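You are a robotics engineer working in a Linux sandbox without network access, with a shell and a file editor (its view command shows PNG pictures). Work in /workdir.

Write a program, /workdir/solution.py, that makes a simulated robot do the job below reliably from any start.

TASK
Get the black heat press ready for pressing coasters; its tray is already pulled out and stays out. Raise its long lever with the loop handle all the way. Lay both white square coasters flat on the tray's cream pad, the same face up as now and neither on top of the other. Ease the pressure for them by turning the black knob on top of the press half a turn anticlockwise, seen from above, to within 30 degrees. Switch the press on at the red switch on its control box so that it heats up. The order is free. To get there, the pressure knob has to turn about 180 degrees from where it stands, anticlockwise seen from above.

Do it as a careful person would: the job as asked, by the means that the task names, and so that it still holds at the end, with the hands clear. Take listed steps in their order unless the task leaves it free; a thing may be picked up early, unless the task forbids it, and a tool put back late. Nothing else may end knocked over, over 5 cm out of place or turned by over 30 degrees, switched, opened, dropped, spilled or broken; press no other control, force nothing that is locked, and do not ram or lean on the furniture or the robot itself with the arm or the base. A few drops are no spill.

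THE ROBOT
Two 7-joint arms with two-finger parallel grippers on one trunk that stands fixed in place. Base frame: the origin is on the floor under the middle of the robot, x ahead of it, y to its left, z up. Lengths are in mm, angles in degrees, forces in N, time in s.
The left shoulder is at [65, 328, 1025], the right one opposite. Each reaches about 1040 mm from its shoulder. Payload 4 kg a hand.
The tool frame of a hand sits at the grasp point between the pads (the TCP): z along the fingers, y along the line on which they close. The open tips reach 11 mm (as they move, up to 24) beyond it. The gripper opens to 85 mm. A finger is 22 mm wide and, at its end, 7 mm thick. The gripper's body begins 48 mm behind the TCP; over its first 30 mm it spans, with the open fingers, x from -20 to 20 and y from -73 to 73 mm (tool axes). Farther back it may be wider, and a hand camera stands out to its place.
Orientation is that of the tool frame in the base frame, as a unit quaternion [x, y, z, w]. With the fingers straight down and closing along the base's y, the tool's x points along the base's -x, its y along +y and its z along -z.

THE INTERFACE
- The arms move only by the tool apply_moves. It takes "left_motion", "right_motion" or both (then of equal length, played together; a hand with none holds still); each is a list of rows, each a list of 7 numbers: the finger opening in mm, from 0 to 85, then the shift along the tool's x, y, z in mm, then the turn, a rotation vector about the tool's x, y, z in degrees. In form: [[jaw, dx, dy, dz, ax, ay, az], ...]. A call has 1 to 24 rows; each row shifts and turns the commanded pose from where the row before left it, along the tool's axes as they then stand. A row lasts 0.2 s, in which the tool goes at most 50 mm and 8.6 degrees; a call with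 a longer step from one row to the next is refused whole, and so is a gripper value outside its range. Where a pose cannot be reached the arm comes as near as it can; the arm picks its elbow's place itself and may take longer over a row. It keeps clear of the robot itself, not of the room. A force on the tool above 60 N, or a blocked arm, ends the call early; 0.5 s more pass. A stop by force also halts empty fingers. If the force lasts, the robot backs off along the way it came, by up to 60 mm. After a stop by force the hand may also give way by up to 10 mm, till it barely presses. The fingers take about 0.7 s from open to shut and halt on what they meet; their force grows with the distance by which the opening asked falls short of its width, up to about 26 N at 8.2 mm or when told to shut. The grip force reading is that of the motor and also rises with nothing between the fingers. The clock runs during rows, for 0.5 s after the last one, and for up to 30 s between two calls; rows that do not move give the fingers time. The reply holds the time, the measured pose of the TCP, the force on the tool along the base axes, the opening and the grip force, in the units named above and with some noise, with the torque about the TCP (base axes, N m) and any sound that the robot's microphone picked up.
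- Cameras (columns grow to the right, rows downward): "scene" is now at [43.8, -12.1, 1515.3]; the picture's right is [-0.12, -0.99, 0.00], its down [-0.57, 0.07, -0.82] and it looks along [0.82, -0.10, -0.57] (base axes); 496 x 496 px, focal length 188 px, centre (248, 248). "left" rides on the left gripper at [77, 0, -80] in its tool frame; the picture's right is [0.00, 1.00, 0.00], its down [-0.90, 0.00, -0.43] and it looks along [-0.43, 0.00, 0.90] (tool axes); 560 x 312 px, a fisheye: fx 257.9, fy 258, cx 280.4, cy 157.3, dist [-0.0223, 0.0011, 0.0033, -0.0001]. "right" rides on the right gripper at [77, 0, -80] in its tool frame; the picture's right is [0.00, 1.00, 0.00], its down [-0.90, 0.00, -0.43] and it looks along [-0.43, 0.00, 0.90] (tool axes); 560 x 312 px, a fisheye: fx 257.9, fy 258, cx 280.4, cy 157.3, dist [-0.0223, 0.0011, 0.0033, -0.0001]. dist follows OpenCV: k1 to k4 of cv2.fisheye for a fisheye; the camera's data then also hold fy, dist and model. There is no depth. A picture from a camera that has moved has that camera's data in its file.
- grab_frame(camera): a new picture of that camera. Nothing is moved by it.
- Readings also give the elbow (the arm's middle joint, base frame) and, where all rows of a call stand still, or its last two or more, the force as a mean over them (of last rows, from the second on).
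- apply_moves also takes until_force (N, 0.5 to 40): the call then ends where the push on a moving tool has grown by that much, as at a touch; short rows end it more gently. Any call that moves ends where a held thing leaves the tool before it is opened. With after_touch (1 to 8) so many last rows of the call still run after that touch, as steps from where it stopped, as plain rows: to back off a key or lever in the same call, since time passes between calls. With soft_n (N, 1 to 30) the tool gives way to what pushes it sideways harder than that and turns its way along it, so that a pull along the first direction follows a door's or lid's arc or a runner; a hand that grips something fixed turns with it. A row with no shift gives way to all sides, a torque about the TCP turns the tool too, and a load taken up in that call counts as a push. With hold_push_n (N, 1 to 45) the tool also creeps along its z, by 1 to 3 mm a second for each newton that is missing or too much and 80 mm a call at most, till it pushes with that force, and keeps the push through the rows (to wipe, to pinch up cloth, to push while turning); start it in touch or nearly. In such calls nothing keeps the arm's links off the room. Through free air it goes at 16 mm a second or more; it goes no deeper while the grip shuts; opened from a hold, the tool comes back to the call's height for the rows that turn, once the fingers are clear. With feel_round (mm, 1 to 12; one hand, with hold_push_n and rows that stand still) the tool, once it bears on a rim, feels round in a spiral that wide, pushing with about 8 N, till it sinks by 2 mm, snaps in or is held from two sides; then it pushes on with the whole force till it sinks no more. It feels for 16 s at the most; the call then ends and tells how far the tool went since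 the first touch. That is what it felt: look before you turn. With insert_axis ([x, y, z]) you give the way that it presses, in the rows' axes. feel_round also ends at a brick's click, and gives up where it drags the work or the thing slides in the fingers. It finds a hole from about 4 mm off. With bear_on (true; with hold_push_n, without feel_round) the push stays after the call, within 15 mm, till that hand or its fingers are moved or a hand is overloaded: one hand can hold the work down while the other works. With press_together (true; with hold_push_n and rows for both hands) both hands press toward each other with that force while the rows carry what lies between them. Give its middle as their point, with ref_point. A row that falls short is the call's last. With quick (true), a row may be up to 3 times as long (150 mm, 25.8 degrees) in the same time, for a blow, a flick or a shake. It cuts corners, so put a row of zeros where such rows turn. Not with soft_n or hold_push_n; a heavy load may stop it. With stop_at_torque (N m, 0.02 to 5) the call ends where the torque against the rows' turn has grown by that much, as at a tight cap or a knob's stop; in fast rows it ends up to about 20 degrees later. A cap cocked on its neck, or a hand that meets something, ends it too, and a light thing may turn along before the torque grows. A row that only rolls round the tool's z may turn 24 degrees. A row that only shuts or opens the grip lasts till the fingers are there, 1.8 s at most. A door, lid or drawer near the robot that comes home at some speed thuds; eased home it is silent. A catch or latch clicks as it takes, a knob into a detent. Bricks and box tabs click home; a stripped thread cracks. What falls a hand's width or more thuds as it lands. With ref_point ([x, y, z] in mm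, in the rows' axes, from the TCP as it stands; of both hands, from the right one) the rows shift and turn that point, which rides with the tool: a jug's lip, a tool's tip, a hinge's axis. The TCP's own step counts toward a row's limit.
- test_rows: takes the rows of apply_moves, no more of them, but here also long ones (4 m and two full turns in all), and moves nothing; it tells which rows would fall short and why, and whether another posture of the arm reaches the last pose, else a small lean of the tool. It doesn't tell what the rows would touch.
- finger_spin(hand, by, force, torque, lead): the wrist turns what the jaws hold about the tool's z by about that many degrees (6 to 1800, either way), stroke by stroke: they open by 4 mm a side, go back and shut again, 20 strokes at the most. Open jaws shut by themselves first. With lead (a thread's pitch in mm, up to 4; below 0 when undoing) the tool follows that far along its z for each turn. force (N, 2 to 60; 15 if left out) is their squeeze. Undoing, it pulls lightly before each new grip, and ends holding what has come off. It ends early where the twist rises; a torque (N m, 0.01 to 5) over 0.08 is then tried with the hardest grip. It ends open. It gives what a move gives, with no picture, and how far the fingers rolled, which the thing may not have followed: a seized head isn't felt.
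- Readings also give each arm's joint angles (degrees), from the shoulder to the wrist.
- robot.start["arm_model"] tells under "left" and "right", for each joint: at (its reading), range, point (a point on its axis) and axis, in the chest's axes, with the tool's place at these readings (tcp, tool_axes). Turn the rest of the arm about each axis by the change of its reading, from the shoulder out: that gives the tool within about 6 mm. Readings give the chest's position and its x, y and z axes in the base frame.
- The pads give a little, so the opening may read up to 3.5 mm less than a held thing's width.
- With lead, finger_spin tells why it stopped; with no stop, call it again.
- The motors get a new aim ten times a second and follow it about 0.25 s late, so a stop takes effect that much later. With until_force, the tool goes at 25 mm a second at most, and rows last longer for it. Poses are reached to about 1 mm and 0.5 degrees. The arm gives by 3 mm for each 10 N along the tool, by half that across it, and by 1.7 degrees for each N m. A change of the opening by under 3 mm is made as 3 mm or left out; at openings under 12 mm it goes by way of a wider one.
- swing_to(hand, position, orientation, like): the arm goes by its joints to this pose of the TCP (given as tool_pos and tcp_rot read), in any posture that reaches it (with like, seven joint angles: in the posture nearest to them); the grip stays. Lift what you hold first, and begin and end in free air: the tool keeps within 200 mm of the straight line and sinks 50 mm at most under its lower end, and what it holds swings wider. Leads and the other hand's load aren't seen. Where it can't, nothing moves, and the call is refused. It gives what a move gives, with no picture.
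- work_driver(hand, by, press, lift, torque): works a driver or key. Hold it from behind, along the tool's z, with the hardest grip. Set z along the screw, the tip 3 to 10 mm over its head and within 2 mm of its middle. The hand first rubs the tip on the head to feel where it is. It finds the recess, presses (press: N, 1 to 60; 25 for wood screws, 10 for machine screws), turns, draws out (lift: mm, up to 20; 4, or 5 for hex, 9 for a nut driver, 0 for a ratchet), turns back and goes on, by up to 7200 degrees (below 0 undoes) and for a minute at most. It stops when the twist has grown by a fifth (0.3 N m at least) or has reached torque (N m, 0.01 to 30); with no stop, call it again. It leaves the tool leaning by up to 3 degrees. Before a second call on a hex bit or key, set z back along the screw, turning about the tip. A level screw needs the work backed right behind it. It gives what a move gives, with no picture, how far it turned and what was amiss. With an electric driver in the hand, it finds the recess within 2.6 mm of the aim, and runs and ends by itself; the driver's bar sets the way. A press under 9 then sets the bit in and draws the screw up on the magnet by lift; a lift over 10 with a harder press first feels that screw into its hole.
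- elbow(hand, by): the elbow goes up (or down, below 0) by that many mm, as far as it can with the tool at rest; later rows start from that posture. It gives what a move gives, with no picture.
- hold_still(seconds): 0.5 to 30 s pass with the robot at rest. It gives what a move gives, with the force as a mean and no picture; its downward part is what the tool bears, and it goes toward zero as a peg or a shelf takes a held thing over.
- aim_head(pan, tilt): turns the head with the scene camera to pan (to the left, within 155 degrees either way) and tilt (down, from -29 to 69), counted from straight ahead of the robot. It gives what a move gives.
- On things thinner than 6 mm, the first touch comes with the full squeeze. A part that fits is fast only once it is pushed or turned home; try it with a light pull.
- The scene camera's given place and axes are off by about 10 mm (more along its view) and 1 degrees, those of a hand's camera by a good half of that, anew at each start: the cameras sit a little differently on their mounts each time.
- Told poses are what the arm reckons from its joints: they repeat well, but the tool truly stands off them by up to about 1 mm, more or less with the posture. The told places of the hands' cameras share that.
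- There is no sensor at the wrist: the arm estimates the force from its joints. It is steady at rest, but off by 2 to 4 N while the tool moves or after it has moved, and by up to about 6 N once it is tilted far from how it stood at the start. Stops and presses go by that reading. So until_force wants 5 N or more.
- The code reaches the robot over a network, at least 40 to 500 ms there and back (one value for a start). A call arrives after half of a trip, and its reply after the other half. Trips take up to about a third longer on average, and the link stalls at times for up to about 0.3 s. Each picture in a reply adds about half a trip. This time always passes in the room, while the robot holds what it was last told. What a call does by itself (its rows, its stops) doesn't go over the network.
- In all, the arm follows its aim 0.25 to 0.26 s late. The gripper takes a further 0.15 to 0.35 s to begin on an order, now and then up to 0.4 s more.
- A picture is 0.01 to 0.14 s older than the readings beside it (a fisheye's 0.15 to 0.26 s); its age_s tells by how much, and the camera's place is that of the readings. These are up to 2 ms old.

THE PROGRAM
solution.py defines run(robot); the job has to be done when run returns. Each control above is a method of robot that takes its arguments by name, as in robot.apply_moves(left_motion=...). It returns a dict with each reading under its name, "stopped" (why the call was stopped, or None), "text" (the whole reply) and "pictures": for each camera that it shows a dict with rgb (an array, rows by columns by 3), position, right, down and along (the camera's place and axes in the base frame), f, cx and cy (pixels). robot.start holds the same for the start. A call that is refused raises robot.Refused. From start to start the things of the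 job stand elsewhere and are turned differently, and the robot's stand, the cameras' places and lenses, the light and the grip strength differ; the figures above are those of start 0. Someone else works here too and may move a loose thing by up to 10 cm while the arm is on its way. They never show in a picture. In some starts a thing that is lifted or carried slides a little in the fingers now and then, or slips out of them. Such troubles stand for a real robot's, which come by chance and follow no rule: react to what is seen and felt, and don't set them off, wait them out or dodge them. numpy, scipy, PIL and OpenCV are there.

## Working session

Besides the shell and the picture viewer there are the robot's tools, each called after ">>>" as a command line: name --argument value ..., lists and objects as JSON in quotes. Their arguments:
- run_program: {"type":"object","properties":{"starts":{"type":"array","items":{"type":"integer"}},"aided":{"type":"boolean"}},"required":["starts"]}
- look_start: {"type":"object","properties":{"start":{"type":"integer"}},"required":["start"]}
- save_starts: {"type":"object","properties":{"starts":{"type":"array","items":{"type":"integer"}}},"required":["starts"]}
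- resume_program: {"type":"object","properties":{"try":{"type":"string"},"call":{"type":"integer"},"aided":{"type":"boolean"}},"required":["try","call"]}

Start 0 reads:
time_s: 0.0
left_tool_pos: [373.6, 335.7, 1129.1]
left_tcp_rot: [0.0, 1.0, 0.0, 0.0]
left_wrist_force: [0.0, 0.0, 0.0]
left_torque: [0.0, 0.0, 0.0]
left_finger_gap: 85.2
left_gripper_force: 0.1
left_joint angles: [109.1, -33.3, 66.6, 92.8, 30.7, 100.2, 139.5]
left_elbow: [142.9, 541.1, 1380.1]
right_tool_pos: [373.6, -335.0, 1129.1]
right_tcp_rot: [-0.001, 1.0, 0.0, 0.0]
right_wrist_force: [0.0, 0.0, 0.0]
right_torque: [0.0, 0.0, 0.0]
right_finger_gap: 85.2
right_gripper_force: 0.1
right_joint angles: [116.9, -42.0, 60.0, 92.7, 37.4, 107.4, 128.2]
right_elbow: [193.0, -574.1, 1341.0]
chest position: [-0.1, -0.0, 1024.8]
chest axes: [[1.0, 0.0, 0.0], [0.0, 1.0, 0.0], [0.0, 0.0, 1.0]]
head pan, tilt: [-6.9, 34.8]
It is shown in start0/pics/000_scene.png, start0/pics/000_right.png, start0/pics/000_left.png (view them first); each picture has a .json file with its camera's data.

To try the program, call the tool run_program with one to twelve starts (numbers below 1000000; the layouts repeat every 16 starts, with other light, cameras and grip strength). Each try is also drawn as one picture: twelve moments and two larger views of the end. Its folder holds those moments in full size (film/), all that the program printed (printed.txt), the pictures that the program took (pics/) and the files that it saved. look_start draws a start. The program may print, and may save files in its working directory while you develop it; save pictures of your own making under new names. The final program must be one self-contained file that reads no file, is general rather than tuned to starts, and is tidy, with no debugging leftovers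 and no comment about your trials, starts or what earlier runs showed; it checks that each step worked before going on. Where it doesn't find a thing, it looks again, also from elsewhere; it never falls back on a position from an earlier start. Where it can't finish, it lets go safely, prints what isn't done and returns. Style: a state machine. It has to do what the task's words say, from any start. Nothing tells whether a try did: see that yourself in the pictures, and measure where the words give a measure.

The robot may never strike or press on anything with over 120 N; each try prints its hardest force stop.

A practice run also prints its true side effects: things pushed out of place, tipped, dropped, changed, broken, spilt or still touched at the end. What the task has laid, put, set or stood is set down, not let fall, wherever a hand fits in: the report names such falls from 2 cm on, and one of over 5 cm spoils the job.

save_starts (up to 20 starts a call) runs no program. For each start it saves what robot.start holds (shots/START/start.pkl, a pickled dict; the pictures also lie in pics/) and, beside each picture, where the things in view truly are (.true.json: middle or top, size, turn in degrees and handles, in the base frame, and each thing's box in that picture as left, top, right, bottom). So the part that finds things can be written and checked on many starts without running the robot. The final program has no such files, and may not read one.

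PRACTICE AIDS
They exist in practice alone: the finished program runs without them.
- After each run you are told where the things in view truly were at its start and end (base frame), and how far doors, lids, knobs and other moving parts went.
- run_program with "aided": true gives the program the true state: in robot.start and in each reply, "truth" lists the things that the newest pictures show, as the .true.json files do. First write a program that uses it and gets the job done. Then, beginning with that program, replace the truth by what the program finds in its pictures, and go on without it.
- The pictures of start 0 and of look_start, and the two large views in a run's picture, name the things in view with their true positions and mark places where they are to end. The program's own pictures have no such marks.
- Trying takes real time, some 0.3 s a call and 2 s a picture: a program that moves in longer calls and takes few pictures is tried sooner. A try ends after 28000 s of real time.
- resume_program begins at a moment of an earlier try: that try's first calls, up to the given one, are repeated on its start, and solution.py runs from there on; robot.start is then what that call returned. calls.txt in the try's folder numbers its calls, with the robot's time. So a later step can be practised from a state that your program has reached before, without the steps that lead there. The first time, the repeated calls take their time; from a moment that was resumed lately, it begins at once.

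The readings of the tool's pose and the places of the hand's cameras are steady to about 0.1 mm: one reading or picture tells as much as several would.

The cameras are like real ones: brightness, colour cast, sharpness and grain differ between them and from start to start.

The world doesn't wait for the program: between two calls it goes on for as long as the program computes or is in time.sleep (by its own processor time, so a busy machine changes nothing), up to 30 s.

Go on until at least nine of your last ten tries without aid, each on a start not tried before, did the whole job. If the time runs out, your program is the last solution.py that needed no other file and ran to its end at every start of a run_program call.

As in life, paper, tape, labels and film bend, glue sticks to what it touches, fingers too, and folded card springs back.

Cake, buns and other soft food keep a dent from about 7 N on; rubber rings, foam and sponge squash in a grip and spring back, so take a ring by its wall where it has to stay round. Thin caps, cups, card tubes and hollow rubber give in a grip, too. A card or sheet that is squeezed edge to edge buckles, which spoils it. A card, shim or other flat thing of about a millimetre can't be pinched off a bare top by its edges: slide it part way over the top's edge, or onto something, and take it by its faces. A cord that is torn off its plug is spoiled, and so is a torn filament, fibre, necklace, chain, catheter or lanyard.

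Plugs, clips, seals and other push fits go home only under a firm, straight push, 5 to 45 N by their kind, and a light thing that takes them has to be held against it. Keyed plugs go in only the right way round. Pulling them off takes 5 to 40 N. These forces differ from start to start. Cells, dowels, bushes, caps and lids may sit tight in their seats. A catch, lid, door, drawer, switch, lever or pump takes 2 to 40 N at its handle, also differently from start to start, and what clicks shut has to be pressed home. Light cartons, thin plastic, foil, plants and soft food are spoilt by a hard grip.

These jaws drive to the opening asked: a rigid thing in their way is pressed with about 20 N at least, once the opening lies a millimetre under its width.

```bash
cd /workdir; ls -laR . | head -50; for f in start0/pics/*.json; do echo $f; cat $f; echo; done; nproc; free -g; python3 -c "import cv2, scipy, numpy; print(cv2.__version__, scipy.__version__, numpy.__version__)"
```

```text
.:
total 16
drwxr-xr-x  4 agent agent 4096 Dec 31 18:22 .
drwxr-xr-x 22 root  root  4096 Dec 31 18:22 ..
drwxr-xr-x  2 agent agent 4096 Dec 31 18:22 pics
drwxr-xr-x  3 agent agent 4096 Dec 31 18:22 start0

./pics:
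total 8
drwxr-xr-x 2 agent agent 4096 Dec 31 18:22 .
drwxr-xr-x 4 agent agent 4096 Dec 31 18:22 ..

./start0:
total 12
drwxr-xr-x 3 agent agent 4096 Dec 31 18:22 .
drwxr-xr-x 4 agent agent 4096 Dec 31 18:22 ..
drwxr-xr-x 2 agent agent 4096 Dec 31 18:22 pics

./start0/pics:
total 952
drwxr-xr-x 2 agent agent   4096 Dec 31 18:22 .
drwxr-xr-x 3 agent agent   4096 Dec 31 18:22 ..
-rw-r--r-- 1 agent agent    272 Jan  1  1970 000_left.json
-rw-r--r-- 1 agent agent 269188 Jan  1  1970 000_left.png
-rw-r--r-- 1 agent agent    271 Jan  1  1970 000_right.json
-rw-r--r-- 1 agent agent 291872 Jan  1  1970 000_right.png
-rw-r--r-- 1 agent agent    194 Jan  1  1970 000_scene.json
-rw-r--r-- 1 agent agent 385545 Jan  1  1970 000_scene.png
start0/pics/000_left.json
{"position": [298.2, 334.9, 1208.8], "right": [-0.0001, 1.0, -0.0005], "down": [0.9027, 0.0003, 0.4303], "along": [0.4303, -0.0004, -0.9027], "f": 257.9, "cx": 280.4, "cy": 157.3, "fy": 258.0, "dist": [-0.0223, 0.0011, 0.0033, -0.0001], "model": "fisheye", "age_s": 0.166}
start0/pics/000_right.json
{"position": [296.7, -334.8, 1209.5], "right": [-0.0008, 1.0, 0.0011], "down": [0.9025, 0.0003, 0.4307], "along": [0.4307, 0.0014, -0.9025], "f": 257.9, "cx": 280.4, "cy": 157.3, "fy": 258.0, "dist": [-0.0223, 0.0011, 0.0033, -0.0001], "model": "fisheye", "age_s": 0.196}
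start0/pics/000_scene.json
{"position": [43.8, -12.1, 1515.3], "right": [-0.1203, -0.9927, 0.0], "down": [-0.5667, 0.0687, -0.821], "along": [0.8151, -0.0988, -0.5709], "f": 187.5, "cx": 248.0, "cy": 248.0, "age_s": 0.02}
2
               total        used        free      shared  buff/cache   available
Mem:               3           0           3           0           0           3
Swap:              0           0           0
4.12.0 1.16.1 2.3.5
```

View /workdir/start0/pics/000_scene.png

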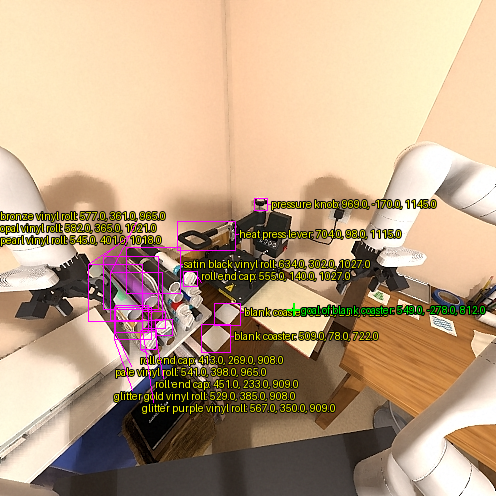

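View /workdir/start0/pics/000_right.png

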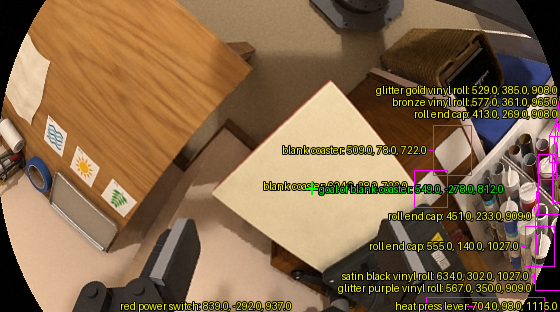

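View /workdir/start0/pics/000_left.png

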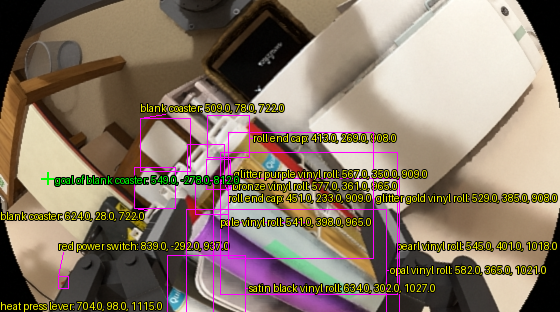

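>>> save_starts --starts '[0,1,2,3,4,5,6,7,8,9,10,11,12,13,14,15]'

```text
shots/0: start.pkl, pics/000_scene.true.json, pics/000_right.true.json, pics/000_left.true.json
shots/1: start.pkl, pics/000_scene.true.json, pics/000_right.true.json, pics/000_left.true.json
shots/2: start.pkl, pics/000_scene.true.json, pics/000_right.true.json, pics/000_left.true.json
shots/3: start.pkl, pics/000_scene.true.json, pics/000_right.true.json, pics/000_left.true.json
shots/4: start.pkl, pics/000_scene.true.json, pics/000_right.true.json, pics/000_left.true.json
shots/5: start.pkl, pics/000_scene.true.json, pics/000_right.true.json, pics/000_left.true.json
shots/6: start.pkl, pics/000_scene.true.json, pics/000_right.true.json, pics/000_left.true.json
shots/7: start.pkl, pics/000_scene.true.json, pics/000_right.true.json, pics/000_left.true.json
shots/8: start.pkl, pics/000_scene.true.json, pics/000_right.true.json, pics/000_left.true.json
shots/9: start.pkl, pics/000_scene.true.json, pics/000_right.true.json, pics/000_left.true.json
shots/10: start.pkl, pics/000_scene.true.json, pics/000_right.true.json, pics/000_left.true.json
shots/11: start.pkl, pics/000_scene.true.json, pics/000_right.true.json, pics/000_left.true.json
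shots/12: start.pkl, pics/000_scene.true.json, pics/000_right.true.json, pics/000_left.true.json
shots/13: start.pkl, pics/000_scene.true.json, pics/000_right.true.json, pics/000_left.true.json
shots/14: start.pkl, pics/000_scene.true.json, pics/000_right.true.json, pics/000_left.true.json
shots/15: start.pkl, pics/000_scene.true.json, pics/000_right.true.json, pics/000_left.true.json
```

>>> look_start --start 1

```text
time_s: 0.0
left_tool_pos: [373.8, 335.4, 1129.3]
left_tcp_rot: [0.0, 1.0, 0.0, 0.001]
left_wrist_force: [0.0, 0.0, 0.0]
left_torque: [0.0, 0.0, 0.0]
left_finger_gap: 85.2
left_gripper_force: 0.0
left_joint angles: [109.1, -33.2, 66.5, 92.8, 30.8, 100.1, 139.5]
left_elbow: [142.0, 540.1, 1380.0]
right_tool_pos: [373.3, -335.8, 1129.2]
right_tcp_rot: [0.0, 1.0, 0.0, 0.0]
right_wrist_force: [0.0, 0.0, 0.0]
right_torque: [0.0, 0.0, 0.0]
right_finger_gap: 85.2
right_gripper_force: 0.1
right_joint angles: [116.8, -42.0, 60.0, 92.8, 37.4, 107.4, 128.2]
right_elbow: [193.2, -573.8, 1341.2]
chest position: [-0.1, 0.2, 1025.0]
chest axes: [[1.0, 0.0, 0.0], [0.0, 1.0, 0.0], [0.0, 0.0, 1.0]]
head pan, tilt: [-7.9, 38.4]
pictures: runs/002_start1/pics/000_scene.png, runs/002_start1/pics/000_right.png, runs/002_start1/pics/000_left.png
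```

```bash
cd /workdir; ls -R shots/0; for f in shots/0/pics/*true.json; do echo $f; cat $f; echo; done; python3 -c "
import pickle
d=pickle.load(open('shots/0/start.pkl','rb'))
for k,v in d.items():
    if k=='pictures':
        for c,p in v.items(): print(c,{kk:(vv if kk!='rgb' else vv.shape) for kk,vv in p.items()})
    else: print(k,repr(v))
"
```

```text
shots/0:
pics
start.pkl

shots/0/pics:
000_left.json
000_left.png
000_left.true.json
000_right.json
000_right.png
000_right.true.json
000_scene.json
000_scene.png
000_scene.true.json
shots/0/pics/000_left.true.json
{"time_s": 0.0, "things": [{"name": "heat press lever", "centre": [704.0, 98.0, 1115.0], "handles": [[649.0, 154.0, 1122.0]], "moves": "turns", "axis": [0.71, 0.7, 0.0], "pivot": [816.0, -15.0, 1100.0], "now": -0.0, "shut_open": [0.0, 75.0], "box": [96, 329, 158, 379]}, {"name": "blank coaster", "centre": [509.0, 78.0, 722.0], "size": [95.0, 95.0, 5.0], "yaw": -45.0, "tilt": 0, "foot_top_z": [720.0, 725.0], "box": [140, 118, 190, 171]}, {"name": "heat press pad", "top": [549.0, -278.0, 812.0], "size": [260.0, 230.0], "yaw": -45.0}, {"name": "blank coaster", "centre": [624.0, 28.0, 722.0], "size": [95.0, 95.0, 5.0], "yaw": -41.0, "tilt": 0, "foot_top_z": [720.0, 725.0], "box": [134, 167, 175, 208]}, {"name": "pressure knob", "centre": [969.0, -170.0, 1145.0], "handles": [[969.0, -170.0, 1147.0]], "moves": "turns", "axis": [0.0, 0.0, -1.0], "pivot": [969.0, -170.0, 1100.0], "now": -0.0, "shut_open": [-270.0, 270.0]}, {"name": "red power switch", "centre": [839.0, -292.0, 937.0], "handles": [[835.0, -296.0, 943.0]], "moves": "turns", "axis": [-0.7, 0.71, 0.0], "pivot": [841.0, -290.0, 935.0], "now": -0.0, "shut_open": [0.0, 22.0], "box": [58, 276, 68, 288]}, {"name": "pearl vinyl roll", "centre": [545.0,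 401.0, 1018.0], "size": [42.0, 43.0, 315.0], "yaw": -45.0, "tilt": 90, "foot_top_z": [996.0, 1039.0], "box": [213, 178, 399, 318]}, {"name": "roll end cap", "centre": [413.0, 269.0, 908.0], "size": [46.0, 46.0, 36.0], "yaw": -45.0, "tilt": 90, "foot_top_z": [885.0, 931.0], "box": [207, 115, 249, 157]}, {"name": "opal vinyl roll", "centre": [582.0, 365.0, 1021.0], "size": [44.0, 44.0, 315.0], "yaw": -45.0, "tilt": 90, "foot_top_z": [999.0, 1043.0], "box": [186, 209, 386, 334]}, {"name": "pale vinyl roll", "centre": [541.0, 398.0, 965.0], "size": [43.0, 44.0, 315.0], "yaw": -45.0, "tilt": 90, "foot_top_z": [944.0, 987.0], "box": [220, 152, 397, 294]}, {"name": "roll end cap", "centre": [451.0, 233.0, 909.0], "size": [46.0, 46.0, 36.0], "yaw": -45.0, "tilt": 90, "foot_top_z": [886.0, 932.0], "box": [187, 144, 224, 183]}, {"name": "bronze vinyl roll", "centre": [577.0, 361.0, 965.0], "size": [40.0, 41.0, 315.0], "yaw": -45.0, "tilt": 90, "foot_top_z": [945.0, 986.0], "box": [195, 180, 228, 214]}, {"name": "glitter gold vinyl roll", "centre": [529.0, 385.0, 908.0], "size": [40.0, 41.0, 315.0], "yaw": -45.0, "tilt": 90, "foot_top_z": [887.0, 928.0], "box": [228, 132, 373, 258]}, {"name": "satin black vinyl roll", "centre": [634.0, 302.0, 1027.0], "size": [40.0, 41.0, 315.0], "yaw": -45.0, "tilt": 90, "foot_top_z": [1006.0, 1047.0], "box": [167, 255, 245, 316]}, {"name": "roll end cap", "centre": [555.0, 140.0, 1027.0], "size": [46.0, 46.0, 36.0], "yaw": -45.0, "tilt": 90, "foot_top_z": [1004.0, 1050.0]}, {"name": "glitter purple vinyl roll", "centre": [567.0, 350.0, 909.0], "size": [40.0, 41.0, 315.0], "yaw": -45.0, "tilt": 90, "foot_top_z": [889.0, 930.0], "box": [206, 159, 230, 189]}]}
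shots/0/pics/000_right.true.json
{"time_s": 0.0, "things": [{"name": "heat press lever", "centre": [704.0, 98.0, 1115.0], "handles": [[649.0, 154.0, 1122.0]], "moves": "turns", "axis": [0.71, 0.7, 0.0], "pivot": [816.0, -15.0, 1100.0], "now": -0.0, "shut_open": [0.0, 75.0], "box": [426, 297, 544, 378]}, {"name": "blank coaster", "centre": [509.0, 78.0, 722.0], "size": [95.0, 95.0, 5.0], "yaw": -45.0, "tilt": 0, "foot_top_z": [720.0, 725.0], "box": [433, 125, 471, 175]}, {"name": "heat press pad", "top": [549.0, -278.0, 812.0], "size": [260.0, 230.0], "yaw": -45.0}, {"name": "blank coaster", "centre": [624.0, 28.0, 722.0], "size": [95.0, 95.0, 5.0], "yaw": -41.0, "tilt": 0, "foot_top_z": [720.0, 725.0], "box": [414, 170, 447, 207]}, {"name": "pressure knob", "centre": [969.0, -170.0, 1145.0], "handles": [[969.0, -170.0, 1147.0]], "moves": "turns", "axis": [0.0, 0.0, -1.0], "pivot": [969.0, -170.0, 1100.0], "now": -0.0, "shut_open": [-270.0, 270.0]}, {"name": "red power switch", "centre": [839.0, -292.0, 937.0], "handles": [[835.0, -296.0, 943.0]], "moves": "turns", "axis": [-0.7, 0.71, 0.0], "pivot": [841.0, -290.0, 935.0], "now": -0.0, "shut_open": [0.0, 22.0], "box": [298, 320, 308, 332]}, {"name": "pearl vinyl roll", "centre": [545.0, 401.0, 1018.0], "size": [42.0, 43.0, 315.0], "yaw": -45.0, "tilt": 90, "foot_top_z": [996.0, 1039.0]}, {"name": "roll end cap", "centre": [413.0, 269.0, 908.0], "size": [46.0, 46.0, 36.0], "yaw": -45.0, "tilt": 90, "foot_top_z": [885.0, 931.0], "box": [549, 136, 566, 162]}, {"name": "opal vinyl roll", "centre": [582.0, 365.0, 1021.0], "size": [44.0, 44.0, 315.0], "yaw": -45.0, "tilt": 90, "foot_top_z": [999.0, 1043.0]}, {"name": "pale vinyl roll", "centre": [541.0, 398.0, 965.0], "size": [43.0, 44.0, 315.0], "yaw": -45.0, "tilt": 90, "foot_top_z":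 [944.0, 987.0]}, {"name": "roll end cap", "centre": [451.0, 233.0, 909.0], "size": [46.0, 46.0, 36.0], "yaw": -45.0, "tilt": 90, "foot_top_z": [886.0, 932.0], "box": [538, 154, 556, 179]}, {"name": "bronze vinyl roll", "centre": [577.0, 361.0, 965.0], "size": [40.0, 41.0, 315.0], "yaw": -45.0, "tilt": 90, "foot_top_z": [945.0, 986.0], "box": [553, 175, 567, 214]}, {"name": "glitter gold vinyl roll", "centre": [529.0, 385.0, 908.0], "size": [40.0, 41.0, 315.0], "yaw": -45.0, "tilt": 90, "foot_top_z": [887.0, 928.0], "box": [552, 157, 566, 202]}, {"name": "satin black vinyl roll", "centre": [634.0, 302.0, 1027.0], "size": [40.0, 41.0, 315.0], "yaw": -45.0, "tilt": 90, "foot_top_z": [1006.0, 1047.0], "box": [535, 214, 563, 290]}, {"name": "roll end cap", "centre": [555.0, 140.0, 1027.0], "size": [46.0, 46.0, 36.0], "yaw": -45.0, "tilt": 90, "foot_top_z": [1004.0, 1050.0], "box": [525, 226, 554, 266]}, {"name": "glitter purple vinyl roll", "centre": [567.0, 350.0, 909.0], "size": [40.0, 41.0, 315.0], "yaw": -45.0, "tilt": 90, "foot_top_z": [889.0, 930.0], "box": [538, 173, 557, 205]}]}
shots/0/pics/000_scene.true.json
{"time_s": 0.0, "things": [{"name": "heat press lever", "centre": [704.0, 98.0, 1115.0], "handles": [[649.0, 154.0, 1122.0]], "moves": "turns", "axis": [0.71, 0.7, 0.0], "pivot": [816.0, -15.0, 1100.0], "now": -0.0, "shut_open": [0.0, 75.0], "box": [177, 221, 235, 250]}, {"name": "blank coaster", "centre": [509.0, 78.0, 722.0], "size": [95.0, 95.0, 5.0], "yaw": -45.0, "tilt": 0, "foot_top_z": [720.0, 725.0], "box": [201, 324, 230, 352]}, {"name": "heat press pad", "top": [549.0, -278.0, 812.0], "size": [260.0, 230.0], "yaw": -45.0}, {"name": "blank coaster", "centre": [624.0, 28.0, 722.0], "size": [95.0, 95.0, 5.0], "yaw": -41.0, "tilt": 0, "foot_top_z": [720.0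, 725.0], "box": [214, 303, 240, 325]}, {"name": "pressure knob", "centre": [969.0, -170.0, 1145.0], "handles": [[969.0, -170.0, 1147.0]], "moves": "turns", "axis": [0.0, 0.0, -1.0], "pivot": [969.0, -170.0, 1100.0], "now": -0.0, "shut_open": [-270.0, 270.0], "box": [254, 198, 267, 210]}, {"name": "red power switch", "centre": [839.0, -292.0, 937.0], "handles": [[835.0, -296.0, 943.0]], "moves": "turns", "axis": [-0.7, 0.71, 0.0], "pivot": [841.0, -290.0, 935.0], "now": -0.0, "shut_open": [0.0, 22.0]}, {"name": "pearl vinyl roll", "centre": [545.0, 401.0, 1018.0], "size": [42.0, 43.0, 315.0], "yaw": -45.0, "tilt": 90, "foot_top_z": [996.0, 1039.0], "box": [88, 264, 142, 321]}, {"name": "roll end cap", "centre": [413.0, 269.0, 908.0], "size": [46.0, 46.0, 36.0], "yaw": -45.0, "tilt": 90, "foot_top_z": [885.0, 931.0], "box": [140, 330, 156, 349]}, {"name": "opal vinyl roll", "centre": [582.0, 365.0, 1021.0], "size": [44.0, 44.0, 315.0], "yaw": -45.0, "tilt": 90, "foot_top_z": [999.0, 1043.0], "box": [103, 256, 158, 309]}, {"name": "pale vinyl roll", "centre": [541.0, 398.0, 965.0], "size": [43.0, 44.0, 315.0], "yaw": -45.0, "tilt": 90, "foot_top_z": [944.0, 987.0], "box": [115, 305, 148, 332]}, {"name": "roll end cap", "centre": [451.0, 233.0, 909.0], "size": [46.0, 46.0, 36.0], "yaw": -45.0, "tilt": 90, "foot_top_z": [886.0, 932.0], "box": [155, 319, 172, 335]}, {"name": "bronze vinyl roll", "centre": [577.0, 361.0, 965.0], "size": [40.0, 41.0, 315.0], "yaw": -45.0, "tilt": 90, "foot_top_z": [945.0, 986.0], "box": [110, 272, 162, 320]}, {"name": "glitter gold vinyl roll", "centre": [529.0, 385.0, 908.0], "size": [40.0, 41.0, 315.0], "yaw": -45.0, "tilt": 90, "foot_top_z": [887.0, 928.0], "box": [114, 307, 151, 339]}, {"name": "satin black vinyl roll", "centre": [634.0, 302.0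, 1027.0], "size": [40.0, 41.0, 315.0], "yaw": -45.0, "tilt": 90, "foot_top_z": [1006.0, 1047.0], "box": [126, 247, 180, 293]}, {"name": "roll end cap", "centre": [555.0, 140.0, 1027.0], "size": [46.0, 46.0, 36.0], "yaw": -45.0, "tilt": 90, "foot_top_z": [1004.0, 1050.0], "box": [183, 271, 197, 286]}, {"name": "glitter purple vinyl roll", "centre": [567.0, 350.0, 909.0], "size": [40.0, 41.0, 315.0], "yaw": -45.0, "tilt": 90, "foot_top_z": [889.0, 930.0], "box": [142, 311, 165, 328]}]}
stopped None
text 'time_s: 0.0\nleft_tool_pos: [373.6, 335.7, 1129.1]\nleft_tcp_rot: [0.0, 1.0, 0.0, 0.0]\nleft_wrist_force: [0.0, 0.0, 0.0]\nleft_torque: [0.0, 0.0, 0.0]\nleft_finger_gap: 85.2\nleft_gripper_force: 0.1\nleft_joint angles: [109.1, -33.3, 66.6, 92.8, 30.7, 100.2, 139.5]\nleft_elbow: [142.9, 541.1, 1380.1]\nright_tool_pos: [373.6, -335.0, 1129.1]\nright_tcp_rot: [-0.001, 1.0, 0.0, 0.0]\nright_wrist_force: [0.0, 0.0, 0.0]\nright_torque: [0.0, 0.0, 0.0]\nright_finger_gap: 85.2\nright_gripper_force: 0.1\nright_joint angles: [116.9, -42.0, 60.0, 92.7, 37.4, 107.4, 128.2]\nright_elbow: [193.0, -574.1, 1341.0]\nchest position: [-0.1, -0.0, 1024.8]\nchest axes: [[1.0, 0.0, 0.0], [0.0, 1.0, 0.0], [0.0, 0.0, 1.0]]\nhead pan, tilt: [-6.9, 34.8]'
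time_s 0.0
left_tool_pos [373.6, 335.7, 1129.1]
left_tcp_rot [0.0, 1.0, 0.0, 0.0]
left_wrist_force [0.0, 0.0, 0.0]
left_torque [0.0, 0.0, 0.0]
left_finger_gap 85.2
left_gripper_force 0.1
left_joint angles [109.1, -33.3, 66.6, 92.8, 30.7, 100.2, 139.5]
left_elbow [142.9, 541.1, 1380.1]
right_tool_pos [373.6, -335.0, 1129.1]
right_tcp_rot [-0.001, 1.0, 0.0, 0.0]
right_wrist_force [0.0, 0.0, 0.0]
right_torque [0.0, 0.0, 0.0]
right_finger_gap 85.2
right_gripper_force 0.1
right_joint angles [116.9, -42.0, 60.0, 92.7, 37.4, 107.4, 128.2]
right_elbow [193.0, -574.1, 1341.0]
chest position [-0.1, -0.0, 1024.8]
chest axes [[1.0, 0.0, 0.0], [0.0, 1.0, 0.0], [0.0, 0.0, 1.0]]
head pan, tilt [-6.9, 34.8]
scene {'position': array([  43.8,  -12.1, 1515.3]), 'right': array([-0.1203, -0.9927,  0.    ]), 'down': array([-0.5667,  0.0687, -0.821 ]), 'along': array([ 0.8151, -0.0988, -0.5709]), 'f': 187.5, 'cx': 248.0, 'cy': 248.0, 'age_s': 0.02, 'rgb': (496, 496, 3)}
right {'position': array([ 296.7, -334.8, 1209.5]), 'right': array([-8.0e-04,  1.0e+00,  1.1e-03]), 'down': array([9.025e-01, 3.000e-04, 4.307e-01]), 'along': array([ 0.4307,  0.0014, -0.9025]), 'f': 257.9, 'cx': 280.4, 'cy': 157.3, 'fy': 258.0, 'dist': array([-0.0223,  0.0011,  0.0033, -0.0001]), 'model': 'fisheye', 'age_s': 0.196, 'rgb': (312, 560, 3)}
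left {'position': array([ 298.2,  334.9, 1208.8]), 'right': array([-1.e-04,  1.e+00, -5.e-04]), 'down': array([9.027e-01, 3.000e-04, 4.303e-01]), 'along': array([ 4.303e-01, -4.000e-04, -9.027e-01]), 'f': 257.9, 'cx': 280.4, 'cy': 157.3, 'fy': 258.0, 'dist': array([-0.0223,  0.0011,  0.0033, -0.0001]), 'model': 'fisheye', 'age_s': 0.166, 'rgb': (312, 560, 3)}
arm_model {'left': {'at': [109.07, -33.28, 66.56, 92.81, 30.74, 100.17, 139.5], 'range': [[-175.0, 175.0], [-126.0, 126.0], [-175.0, 175.0], [2.0, 145.0], [-175.0, 175.0], [-117.0, 117.0], [-175.0, 175.0]], 'point': [[60.0, 330.0, -128.4], [65.1, 328.2, 0.0], [108.8, 435.3, 175.9], [142.5, 540.6, 355.0], [294.6, 403.6, 395.1], [373.8, 335.8, 413.8], [373.7, 335.6, 246.4]], 'axis': [[0.0, 0.0, -1.0], [0.9451, -0.3267, 0.0], [0.1793, 0.5186, 0.836], [0.6266, 0.5949, -0.5034], [0.7487, -0.6388, 0.177], [0.6491, 0.7607, -0.0004], [0.0001, -0.0007, -1.0]], 'slides': [False, False, False, False, False, False, False], 'tcp': [373.7, 335.5, 104.3], 'tool_axes': [[-1.0, -0.0005, -0.0001], [-0.0005, 1.0, -0.0007], [0.0001, -0.0007, -1.0]]}, 'right': {'at': [116.89, -42.01, 59.99, 92.73, 37.39, 107.35, 128.18], 'range': [[-175.0, 175.0], [-126.0, 126.0], [-175.0, 175.0], [2.0, 145.0], [-175.0, 175.0], [-117.0, 117.0], [-175.0, 175.0]], 'point': [[60.0, -330.0, -128.4], [64.8, -327.6, 0.0], [134.2, -450.3, 156.3], [193.1, -573.6, 316.4], [311.2, -414.9, 382.4], [373.5, -335.3, 414.0], [373.4, -335.1, 246.6]], 'axis': [[0.0, 0.0, 1.0], [-0.8919, -0.4523, 0.0], [-0.3027, 0.5968, -0.7431], [-0.7371, 0.3477, 0.5795], [-0.5891, -0.7507, -0.299], [-0.7867, 0.6173, 0.0001], [-0.0004, -0.0006, 1.0]], 'slides': [False, False, False, False, False, False, False], 'tcp': [373.5, -335.0, 104.5], 'tool_axes': [[-1.0, -0.0009, -0.0004], [-0.0009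, 1.0, 0.0006], [0.0004, 0.0006, -1.0]]}}
```

```bash
cd /workdir; mkdir -p dev; cat > dev/truth.py <<'E'
import json,sys,glob,numpy as np,pickle
def truth(s):
    T={}
    for c in ['scene','left','right']:
        for t in json.load(open(f'/workdir/shots/{s}/pics/000_{c}.true.json'))['things']:
            key=(t['name'],tuple(t.get('centre',t.get('top'))))
            T[key]=t
    return list(T.values())
if __name__=='__main__':
  for s in range(16):
    T=truth(s)
    d=pickle.load(open(f'/workdir/shots/{s}/start.pkl','rb'))
    pad=[t for t in T if t['name']=='heat press pad'][0]
    lev=[t for t in T if t['name']=='heat press lever'][0]
    ax=np.array(lev['axis']);ax/=np.linalg.norm(ax)
    u=ax; v=np.cross([0,0,1],u)
    o=np.array(pad['top'])
    def L(p):
        p=np.array(p)-o; return np.round([p@u,p@v,p[2]]).tolist()
    print(s,'pad',pad['top'],pad['yaw'],pad['size'],'ang',round(np.degrees(np.arctan2(u[1],u[0])),1),'head',d['text'].split('\n')[-1], 'hands',d['left_tool_pos'],d['right_tool_pos'])
    for t in T:
        n=t['name']
        if n=='blank coaster': print('    coaster',t['centre'],L(t['centre']),t['yaw'],t['size'])
        if n in('heat press lever','pressure knob','red power switch'): print('   ',n,t['centre'],L(t['centre']),'h',L(t['handles'][0]),'piv',L(t['pivot']),t['now'],t['shut_open'])
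    print('    others',[(t['name'],L(t['centre'])) for t in T if t['name'] not in('heat press lever','pressure knob','red power switch','blank coaster','heat press pad')] if s<3 else '')
E
python3 dev/truth.py
```

```text
0 pad [549.0, -278.0, 812.0] -45.0 [260.0, 230.0] ang 44.6 head head pan, tilt: [-6.9, 34.8] hands [373.6, 335.7, 1129.1] [373.6, -335.0, 1129.1]
    heat press lever [704.0, 98.0, 1115.0] [374.0, 159.0, 303.0] h [375.0, 237.0, 310.0] piv [375.0, -0.0, 288.0] -0.0 [0.0, 75.0]
    coaster [509.0, 78.0, 722.0] [221.0, 282.0, -90.0] -45.0 [95.0, 95.0, 5.0]
    coaster [624.0, 28.0, 722.0] [268.0, 165.0, -90.0] -41.0 [95.0, 95.0, 5.0]
    pressure knob [969.0, -170.0, 1145.0] [375.0, -218.0, 333.0] h [375.0, -218.0, 335.0] piv [375.0, -218.0, 288.0] -0.0 [-270.0, 270.0]
    red power switch [839.0, -292.0, 937.0] [197.0, -214.0, 125.0] h [191.0, -214.0, 131.0] piv [200.0, -214.0, 123.0] -0.0 [0.0, 22.0]
    others [('pearl vinyl roll', [474.0, 486.0, 206.0]), ('roll end cap', [287.0, 485.0, 96.0]), ('opal vinyl roll', [475.0, 435.0, 209.0]), ('pale vinyl roll', [469.0, 487.0, 153.0]), ('roll end cap', [289.0, 433.0, 97.0]), ('bronze vinyl roll', [469.0, 435.0, 153.0]), ('glitter gold vinyl roll', [451.0, 486.0, 96.0]), ('satin black vinyl roll', [468.0, 353.0, 215.0]), ('roll end cap', [298.0, 293.0, 215.0]), ('glitter purple vinyl roll', [454.0, 435.0, 97.0])]
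1 pad [549.0, -278.0, 812.0] -45.0 [260.0, 230.0] ang 44.6 head head pan, tilt: [-7.9, 38.4] hands [373.8, 335.4, 1129.3] [373.3, -335.8, 1129.2]
    heat press lever [704.0, 98.0, 1115.0] [374.0, 159.0, 303.0] h [375.0, 237.0, 310.0] piv [375.0, -0.0, 288.0] -0.0 [0.0, 75.0]
    coaster [481.0, 65.0, 722.0] [192.0, 292.0, -90.0] -48.0 [95.0, 95.0, 5.0]
    coaster [606.0, 11.0, 722.0] [243.0, 166.0, -90.0] 133.0 [95.0, 95.0, 5.0]
    pressure knob [969.0, -170.0, 1145.0] [375.0, -218.0, 333.0] h [375.0, -218.0, 335.0] piv [375.0, -218.0, 288.0] -0.0 [-270.0, 270.0]
    red power switch [839.0, -292.0, 937.0] [197.0, -214.0, 125.0] h [191.0, -214.0, 131.0] piv [200.0, -214.0, 123.0] -0.0 [0.0, 22.0]
    others [('pearl vinyl roll', [474.0, 486.0, 206.0]), ('roll end cap', [287.0, 485.0, 96.0]), ('opal vinyl roll', [475.0, 435.0, 209.0]), ('pale vinyl roll', [469.0, 487.0, 153.0]), ('roll end cap', [289.0, 433.0, 97.0]), ('bronze vinyl roll', [469.0, 435.0, 153.0]), ('glitter gold vinyl roll', [451.0, 486.0, 96.0]), ('satin black vinyl roll', [468.0, 353.0, 215.0]), ('roll end cap', [298.0, 293.0, 215.0]), ('glitter purple vinyl roll', [454.0, 435.0, 97.0])]
2 pad [514.0, -243.0, 812.0] -45.0 [260.0, 230.0] ang 44.6 head head pan, tilt: [-4.3, 37.6] hands [374.0, 335.1, 1129.3] [373.4, -334.6, 1129.1]
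    heat press lever [669.0, 134.0, 1115.0] [375.0, 160.0, 303.0] h [375.0, 237.0, 310.0] piv [375.0, -0.0, 288.0] -0.0 [0.0, 75.0]
    coaster [498.0, 150.0, 722.0] [265.0, 291.0, -90.0] -44.0 [95.0, 95.0, 5.0]
    coaster [544.0, 35.0, 722.0] [217.0, 177.0, -90.0] -45.0 [95.0, 95.0, 5.0]
    pressure knob [934.0, -135.0, 1145.0] [375.0, -218.0, 333.0] h [375.0, -218.0, 335.0] piv [375.0, -218.0, 288.0] -0.0 [-270.0, 270.0]
    red power switch [803.0, -257.0, 937.0] [196.0, -213.0, 125.0] h [192.0, -213.0, 131.0] piv [199.0, -213.0, 123.0] -0.0 [0.0, 22.0]
    others [('pearl vinyl roll', [473.0, 487.0, 206.0]), ('opal vinyl roll', [475.0, 435.0, 209.0]), ('roll end cap', [287.0, 485.0, 96.0]), ('pale vinyl roll', [468.0, 488.0, 153.0]), ('roll end cap', [290.0, 433.0, 97.0]), ('roll end cap', [298.0, 294.0, 215.0]), ('bronze vinyl roll', [469.0, 435.0, 153.0]), ('satin black vinyl roll', [467.0, 354.0, 215.0]), ('roll end cap', [289.0, 297.0, 161.0]), ('roll end cap', [287.0, 352.0, 105.0])]
3 pad [549.0, -278.0, 812.0] -45.0 [260.0, 230.0] ang 44.6 head head pan, tilt: [-2.6, 38.7] hands [373.8, 335.5, 1129.3] [373.4, -335.7, 1129.1]
    heat press lever [704.0, 98.0, 1115.0] [374.0, 159.0, 303.0] h [375.0, 237.0, 310.0] piv [375.0, -0.0, 288.0] -0.0 [0.0, 75.0]
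    coaster [506.0, 93.0, 722.0] [230.0, 294.0, -90.0] 143.0 [95.0, 95.0, 5.0]
    coaster [580.0, 0.0, 722.0] [217.0, 176.0, -90.0] -45.0 [95.0, 95.0, 5.0]
    pressure knob [969.0, -170.0, 1145.0] [375.0, -218.0, 333.0] h [375.0, -218.0, 335.0] piv [375.0, -218.0, 288.0] -0.0 [-270.0, 270.0]
    red power switch [839.0, -292.0, 937.0] [197.0, -214.0, 125.0] h [191.0, -214.0, 131.0] piv [200.0, -214.0, 123.0] -0.0 [0.0, 22.0]
    others 
4 pad [549.0, -278.0, 812.0] -45.0 [260.0, 230.0] ang 44.6 head head pan, tilt: [-5.5, 43.0] hands [373.9, 335.7, 1129.1] [373.4, -335.5, 1129.3]
    heat press lever [704.0, 98.0, 1115.0] [374.0, 159.0, 303.0] h [375.0, 237.0, 310.0] piv [375.0, -0.0, 288.0] -0.0 [0.0, 75.0]
    coaster [537.0, 112.0, 722.0] [265.0, 286.0, -90.0] -134.0 [95.0, 95.0, 5.0]
    coaster [580.0, 0.0, 722.0] [217.0, 176.0, -90.0] -45.0 [95.0, 95.0, 5.0]
    pressure knob [969.0, -170.0, 1145.0] [375.0, -218.0, 333.0] h [375.0, -218.0, 335.0] piv [375.0, -218.0, 288.0] -0.0 [-270.0, 270.0]
    red power switch [839.0, -292.0, 937.0] [197.0, -214.0, 125.0] h [191.0, -214.0, 131.0] piv [200.0, -214.0, 123.0] -0.0 [0.0, 22.0]
    others 
5 pad [549.0, -279.0, 812.0] -45.0 [260.0, 230.0] ang 44.6 head head pan, tilt: [-8.3, 38.5] hands [373.8, 335.3, 1129.1] [373.3, -335.4, 1129.3]
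    heat press lever [704.0, 98.0, 1115.0] [375.0, 160.0, 303.0] h [375.0, 238.0, 310.0] piv [375.0, 1.0, 288.0] -0.0 [0.0, 75.0]
    coaster [484.0, 75.0, 722.0] [202.0, 298.0, -90.0] 50.0 [95.0, 95.0, 5.0]
    coaster [580.0, 0.0, 722.0] [218.0, 177.0, -90.0] -45.0 [95.0, 95.0, 5.0]
    pressure knob [969.0, -170.0, 1145.0] [376.0, -217.0, 333.0] h [376.0, -217.0, 335.0] piv [376.0, -217.0, 288.0] -0.0 [-270.0, 270.0]
    others 
6 pad [549.0, -278.0, 812.0] -45.0 [260.0, 230.0] ang 44.6 head head pan, tilt: [-4.9, 35.4] hands [374.1, 335.6, 1129.4] [373.6, -334.8, 1129.6]
    heat press lever [704.0, 98.0, 1115.0] [374.0, 159.0, 303.0] h [375.0, 237.0, 310.0] piv [375.0, -0.0, 288.0] -0.0 [0.0, 75.0]
    coaster [524.0, 110.0, 722.0] [255.0, 294.0, -90.0] 148.0 [95.0, 95.0, 5.0]
    coaster [580.0, 0.0, 722.0] [217.0, 176.0, -90.0] -45.0 [95.0, 95.0, 5.0]
    pressure knob [969.0, -170.0, 1145.0] [375.0, -218.0, 333.0] h [375.0, -218.0, 335.0] piv [375.0, -218.0, 288.0] -0.0 [-270.0, 270.0]
    red power switch [839.0, -292.0, 937.0] [197.0, -214.0, 125.0] h [191.0, -214.0, 131.0] piv [200.0, -214.0, 123.0] -0.0 [0.0, 22.0]
    others 
7 pad [514.0, -243.0, 812.0] -45.0 [260.0, 230.0] ang 44.6 head head pan, tilt: [-3.9, 38.6] hands [373.9, 335.6, 1129.1] [373.5, -335.4, 1129.4]
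    heat press lever [669.0, 134.0, 1115.0] [375.0, 160.0, 303.0] h [375.0, 237.0, 310.0] piv [375.0, -0.0, 288.0] -0.0 [0.0, 75.0]
    coaster [474.0, 113.0, 722.0] [221.0, 282.0, -90.0] -45.0 [95.0, 95.0, 5.0]
    coaster [596.0, 73.0, 722.0] [280.0, 167.0, -90.0] 43.0 [95.0, 95.0, 5.0]
    pressure knob [934.0, -135.0, 1145.0] [375.0, -218.0, 333.0] h [375.0, -218.0, 335.0] piv [375.0, -218.0, 288.0] -0.0 [-270.0, 270.0]
    red power switch [803.0, -257.0, 937.0] [196.0, -213.0, 125.0] h [192.0, -213.0, 131.0] piv [199.0, -213.0, 123.0] -0.0 [0.0, 22.0]
    others 
8 pad [549.0, -279.0, 812.0] -45.0 [260.0, 230.0] ang 44.6 head head pan, tilt: [-2.8, 42.4] hands [373.5, 335.0, 1129.4] [373.3, -335.2, 1129.6]
    heat press lever [704.0, 98.0, 1115.0] [375.0, 160.0, 303.0] h [375.0, 238.0, 310.0] piv [375.0, 1.0, 288.0] -0.0 [0.0, 75.0]
    coaster [496.0, 91.0, 722.0] [222.0, 301.0, -90.0] 139.0 [95.0, 95.0, 5.0]
    coaster [580.0, 0.0, 722.0] [218.0, 177.0, -90.0] -45.0 [95.0, 95.0, 5.0]
    pressure knob [969.0, -170.0, 1145.0] [376.0, -217.0, 333.0] h [376.0, -217.0, 335.0] piv [376.0, -217.0, 288.0] -0.0 [-270.0, 270.0]
    red power switch [839.0, -292.0, 937.0] [197.0, -213.0, 125.0] h [192.0, -213.0, 131.0] piv [200.0, -213.0, 123.0] -0.0 [0.0, 22.0]
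    others 
9 pad [549.0, -279.0, 812.0] -45.0 [260.0, 230.0] ang 44.6 head head pan, tilt: [-5.7, 42.5] hands [373.6, 335.2, 1129.0] [373.4, -335.4, 1129.2]
    heat press lever [704.0, 98.0, 1115.0] [375.0, 160.0, 303.0] h [375.0, 238.0, 310.0] piv [375.0, 1.0, 288.0] -0.0 [0.0, 75.0]
    coaster [513.0, 99.0, 722.0] [240.0, 294.0, -90.0] -144.0 [95.0, 95.0, 5.0]
    coaster [580.0, 0.0, 722.0] [218.0, 177.0, -90.0] -45.0 [95.0, 95.0, 5.0]
    pressure knob [969.0, -170.0, 1145.0] [376.0, -217.0, 333.0] h [376.0, -217.0, 335.0] piv [376.0, -217.0, 288.0] -0.0 [-270.0, 270.0]
    red power switch [839.0, -292.0, 937.0] [197.0, -213.0, 125.0] h [192.0, -213.0, 131.0] piv [200.0, -213.0, 123.0] -0.0 [0.0, 22.0]
    others 
10 pad [549.0, -279.0, 812.0] -45.0 [260.0, 230.0] ang 44.6 head head pan, tilt: [-9.1, 37.8] hands [373.8, 335.3, 1129.4] [373.2, -335.3, 1129.3]
    heat press lever [704.0, 98.0, 1115.0] [375.0, 160.0, 303.0] h [375.0, 238.0, 310.0] piv [375.0, 1.0, 288.0] -0.0 [0.0, 75.0]
    coaster [518.0, 110.0, 722.0] [251.0, 299.0, -90.0] -141.0 [95.0, 95.0, 5.0]
    coaster [580.0, 0.0, 722.0] [218.0, 177.0, -90.0] -45.0 [95.0, 95.0, 5.0]
    pressure knob [969.0, -170.0, 1145.0] [376.0, -217.0, 333.0] h [376.0, -217.0, 335.0] piv [376.0, -217.0, 288.0] -0.0 [-270.0, 270.0]
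    red power switch [839.0, -292.0, 937.0] [197.0, -213.0, 125.0] h [192.0, -213.0, 131.0] piv [200.0, -213.0, 123.0] -0.0 [0.0, 22.0]
    others 
11 pad [549.0, -278.0, 812.0] -45.0 [260.0, 230.0] ang 44.6 head head pan, tilt: [-0.8, 42.2] hands [374.6, 335.5, 1129.2] [373.5, -335.5, 1129.8]
    heat press lever [704.0, 98.0, 1115.0] [374.0, 159.0, 303.0] h [375.0, 237.0, 310.0] piv [375.0, -0.0, 288.0] -0.0 [0.0, 75.0]
    coaster [509.0, 78.0, 722.0] [221.0, 282.0, -90.0] -45.0 [95.0, 95.0, 5.0]
    coaster [617.0, 33.0, 722.0] [267.0, 174.0, -90.0] -45.0 [95.0, 95.0, 5.0]
    pressure knob [969.0, -170.0, 1145.0] [375.0, -218.0, 333.0] h [375.0, -218.0, 335.0] piv [375.0, -218.0, 288.0] -0.0 [-270.0, 270.0]
    red power switch [839.0, -292.0, 937.0] [197.0, -214.0, 125.0] h [191.0, -214.0, 131.0] piv [200.0, -214.0, 123.0] -0.0 [0.0, 22.0]
    others 
12 pad [549.0, -279.0, 812.0] -45.0 [260.0, 230.0] ang 44.6 head head pan, tilt: [-5.7, 39.8] hands [374.0, 336.1, 1128.7] [373.7, -335.5, 1129.6]
    heat press lever [704.0, 98.0, 1115.0] [375.0, 160.0, 303.0] h [375.0, 238.0, 310.0] piv [375.0, 1.0, 288.0] -0.0 [0.0, 75.0]
    coaster [523.0, 107.0, 722.0] [252.0, 293.0, -90.0] 50.0 [95.0, 95.0, 5.0]
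    coaster [633.0, 46.0, 722.0] [288.0, 172.0, -90.0] 39.0 [95.0, 95.0, 5.0]
    pressure knob [969.0, -170.0, 1145.0] [376.0, -217.0, 333.0] h [376.0, -217.0, 335.0] piv [376.0, -217.0, 288.0] -0.0 [-270.0, 270.0]
    red power switch [839.0, -292.0, 937.0] [197.0, -213.0, 125.0] h [192.0, -213.0, 131.0] piv [200.0, -213.0, 123.0] -0.0 [0.0, 22.0]
    others 
13 pad [549.0, -278.0, 812.0] -45.0 [260.0, 230.0] ang 44.6 head head pan, tilt: [-9.3, 39.5] hands [374.4, 335.9, 1129.3] [373.4, -334.9, 1129.7]
    heat press lever [704.0, 98.0, 1115.0] [374.0, 159.0, 303.0] h [375.0, 237.0, 310.0] piv [375.0, -0.0, 288.0] -0.0 [0.0, 75.0]
    coaster [488.0, 78.0, 722.0] [207.0, 296.0, -90.0] 56.0 [95.0, 95.0, 5.0]
    coaster [580.0, 0.0, 722.0] [217.0, 176.0, -90.0] -45.0 [95.0, 95.0, 5.0]
    pressure knob [969.0, -170.0, 1145.0] [375.0, -218.0, 333.0] h [375.0, -218.0, 335.0] piv [375.0, -218.0, 288.0] -0.0 [-270.0, 270.0]
    red power switch [839.0, -292.0, 937.0] [197.0, -214.0, 125.0] h [191.0, -214.0, 131.0] piv [200.0, -214.0, 123.0] -0.0 [0.0, 22.0]
    others 
14 pad [514.0, -243.0, 812.0] -45.0 [260.0, 230.0] ang 44.6 head head pan, tilt: [-5.8, 39.0] hands [374.4, 335.9, 1129.5] [373.4, -335.3, 1129.3]
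    heat press lever [669.0, 134.0, 1115.0] [375.0, 160.0, 303.0] h [375.0, 237.0, 310.0] piv [375.0, -0.0, 288.0] -0.0 [0.0, 75.0]
    coaster [499.0, 151.0, 722.0] [266.0, 291.0, -90.0] 140.0 [95.0, 95.0, 5.0]
    coaster [544.0, 35.0, 722.0] [217.0, 177.0, -90.0] -45.0 [95.0, 95.0, 5.0]
    pressure knob [934.0, -135.0, 1145.0] [375.0, -218.0, 333.0] h [375.0, -218.0, 335.0] piv [375.0, -218.0, 288.0] -0.0 [-270.0, 270.0]
    red power switch [803.0, -257.0, 937.0] [196.0, -213.0, 125.0] h [192.0, -213.0, 131.0] piv [199.0, -213.0, 123.0] -0.0 [0.0, 22.0]
    others 
15 pad [549.0, -279.0, 812.0] -45.0 [260.0, 230.0] ang 44.6 head head pan, tilt: [-6.7, 41.4] hands [373.9, 335.4, 1129.1] [373.2, -334.8, 1129.7]
    heat press lever [704.0, 98.0, 1115.0] [375.0, 160.0, 303.0] h [375.0, 238.0, 310.0] piv [375.0, 1.0, 288.0] -0.0 [0.0, 75.0]
    coaster [509.0, 78.0, 722.0] [222.0, 282.0, -90.0] -45.0 [95.0, 95.0, 5.0]
    coaster [577.0, -17.0, 722.0] [204.0, 167.0, -90.0] 44.0 [95.0, 95.0, 5.0]
    pressure knob [969.0, -170.0, 1145.0] [376.0, -217.0, 333.0] h [376.0, -217.0, 335.0] piv [376.0, -217.0, 288.0] -0.0 [-270.0, 270.0]
    red power switch [839.0, -292.0, 937.0] [197.0, -213.0, 125.0] h [192.0, -213.0, 131.0] piv [200.0, -213.0, 123.0] -0.0 [0.0, 22.0]
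    others 
```

```bash
cd /workdir; cat > dev/mont.py <<'E'
import pickle,numpy as np,cv2
ims=[]
for s in range(16):
    d=pickle.load(open(f'shots/{s}/start.pkl','rb'))
    im=d['pictures']['scene']['rgb'][130:450,70:430].copy()
    cv2.putText(im,str(s),(5,20),0,0.7,(0,0,255),2)
    ims.append(im)
M=np.vstack([np.hstack(ims[i*4:i*4+4]) for i in range(4)])
cv2.imwrite('dev/m.png',M[:,:,::-1])
d=pickle.load(open(f'shots/0/start.pkl','rb'))
im=d['pictures']['scene']['rgb'][170:400,130:380]
cv2.imwrite('dev/z.png',cv2.resize(im,None,fx=5,fy=5,interpolation=cv2.INTER_CUBIC)[:,:,::-1])
E
python3 dev/mont.py
```

```text
(no output)
```

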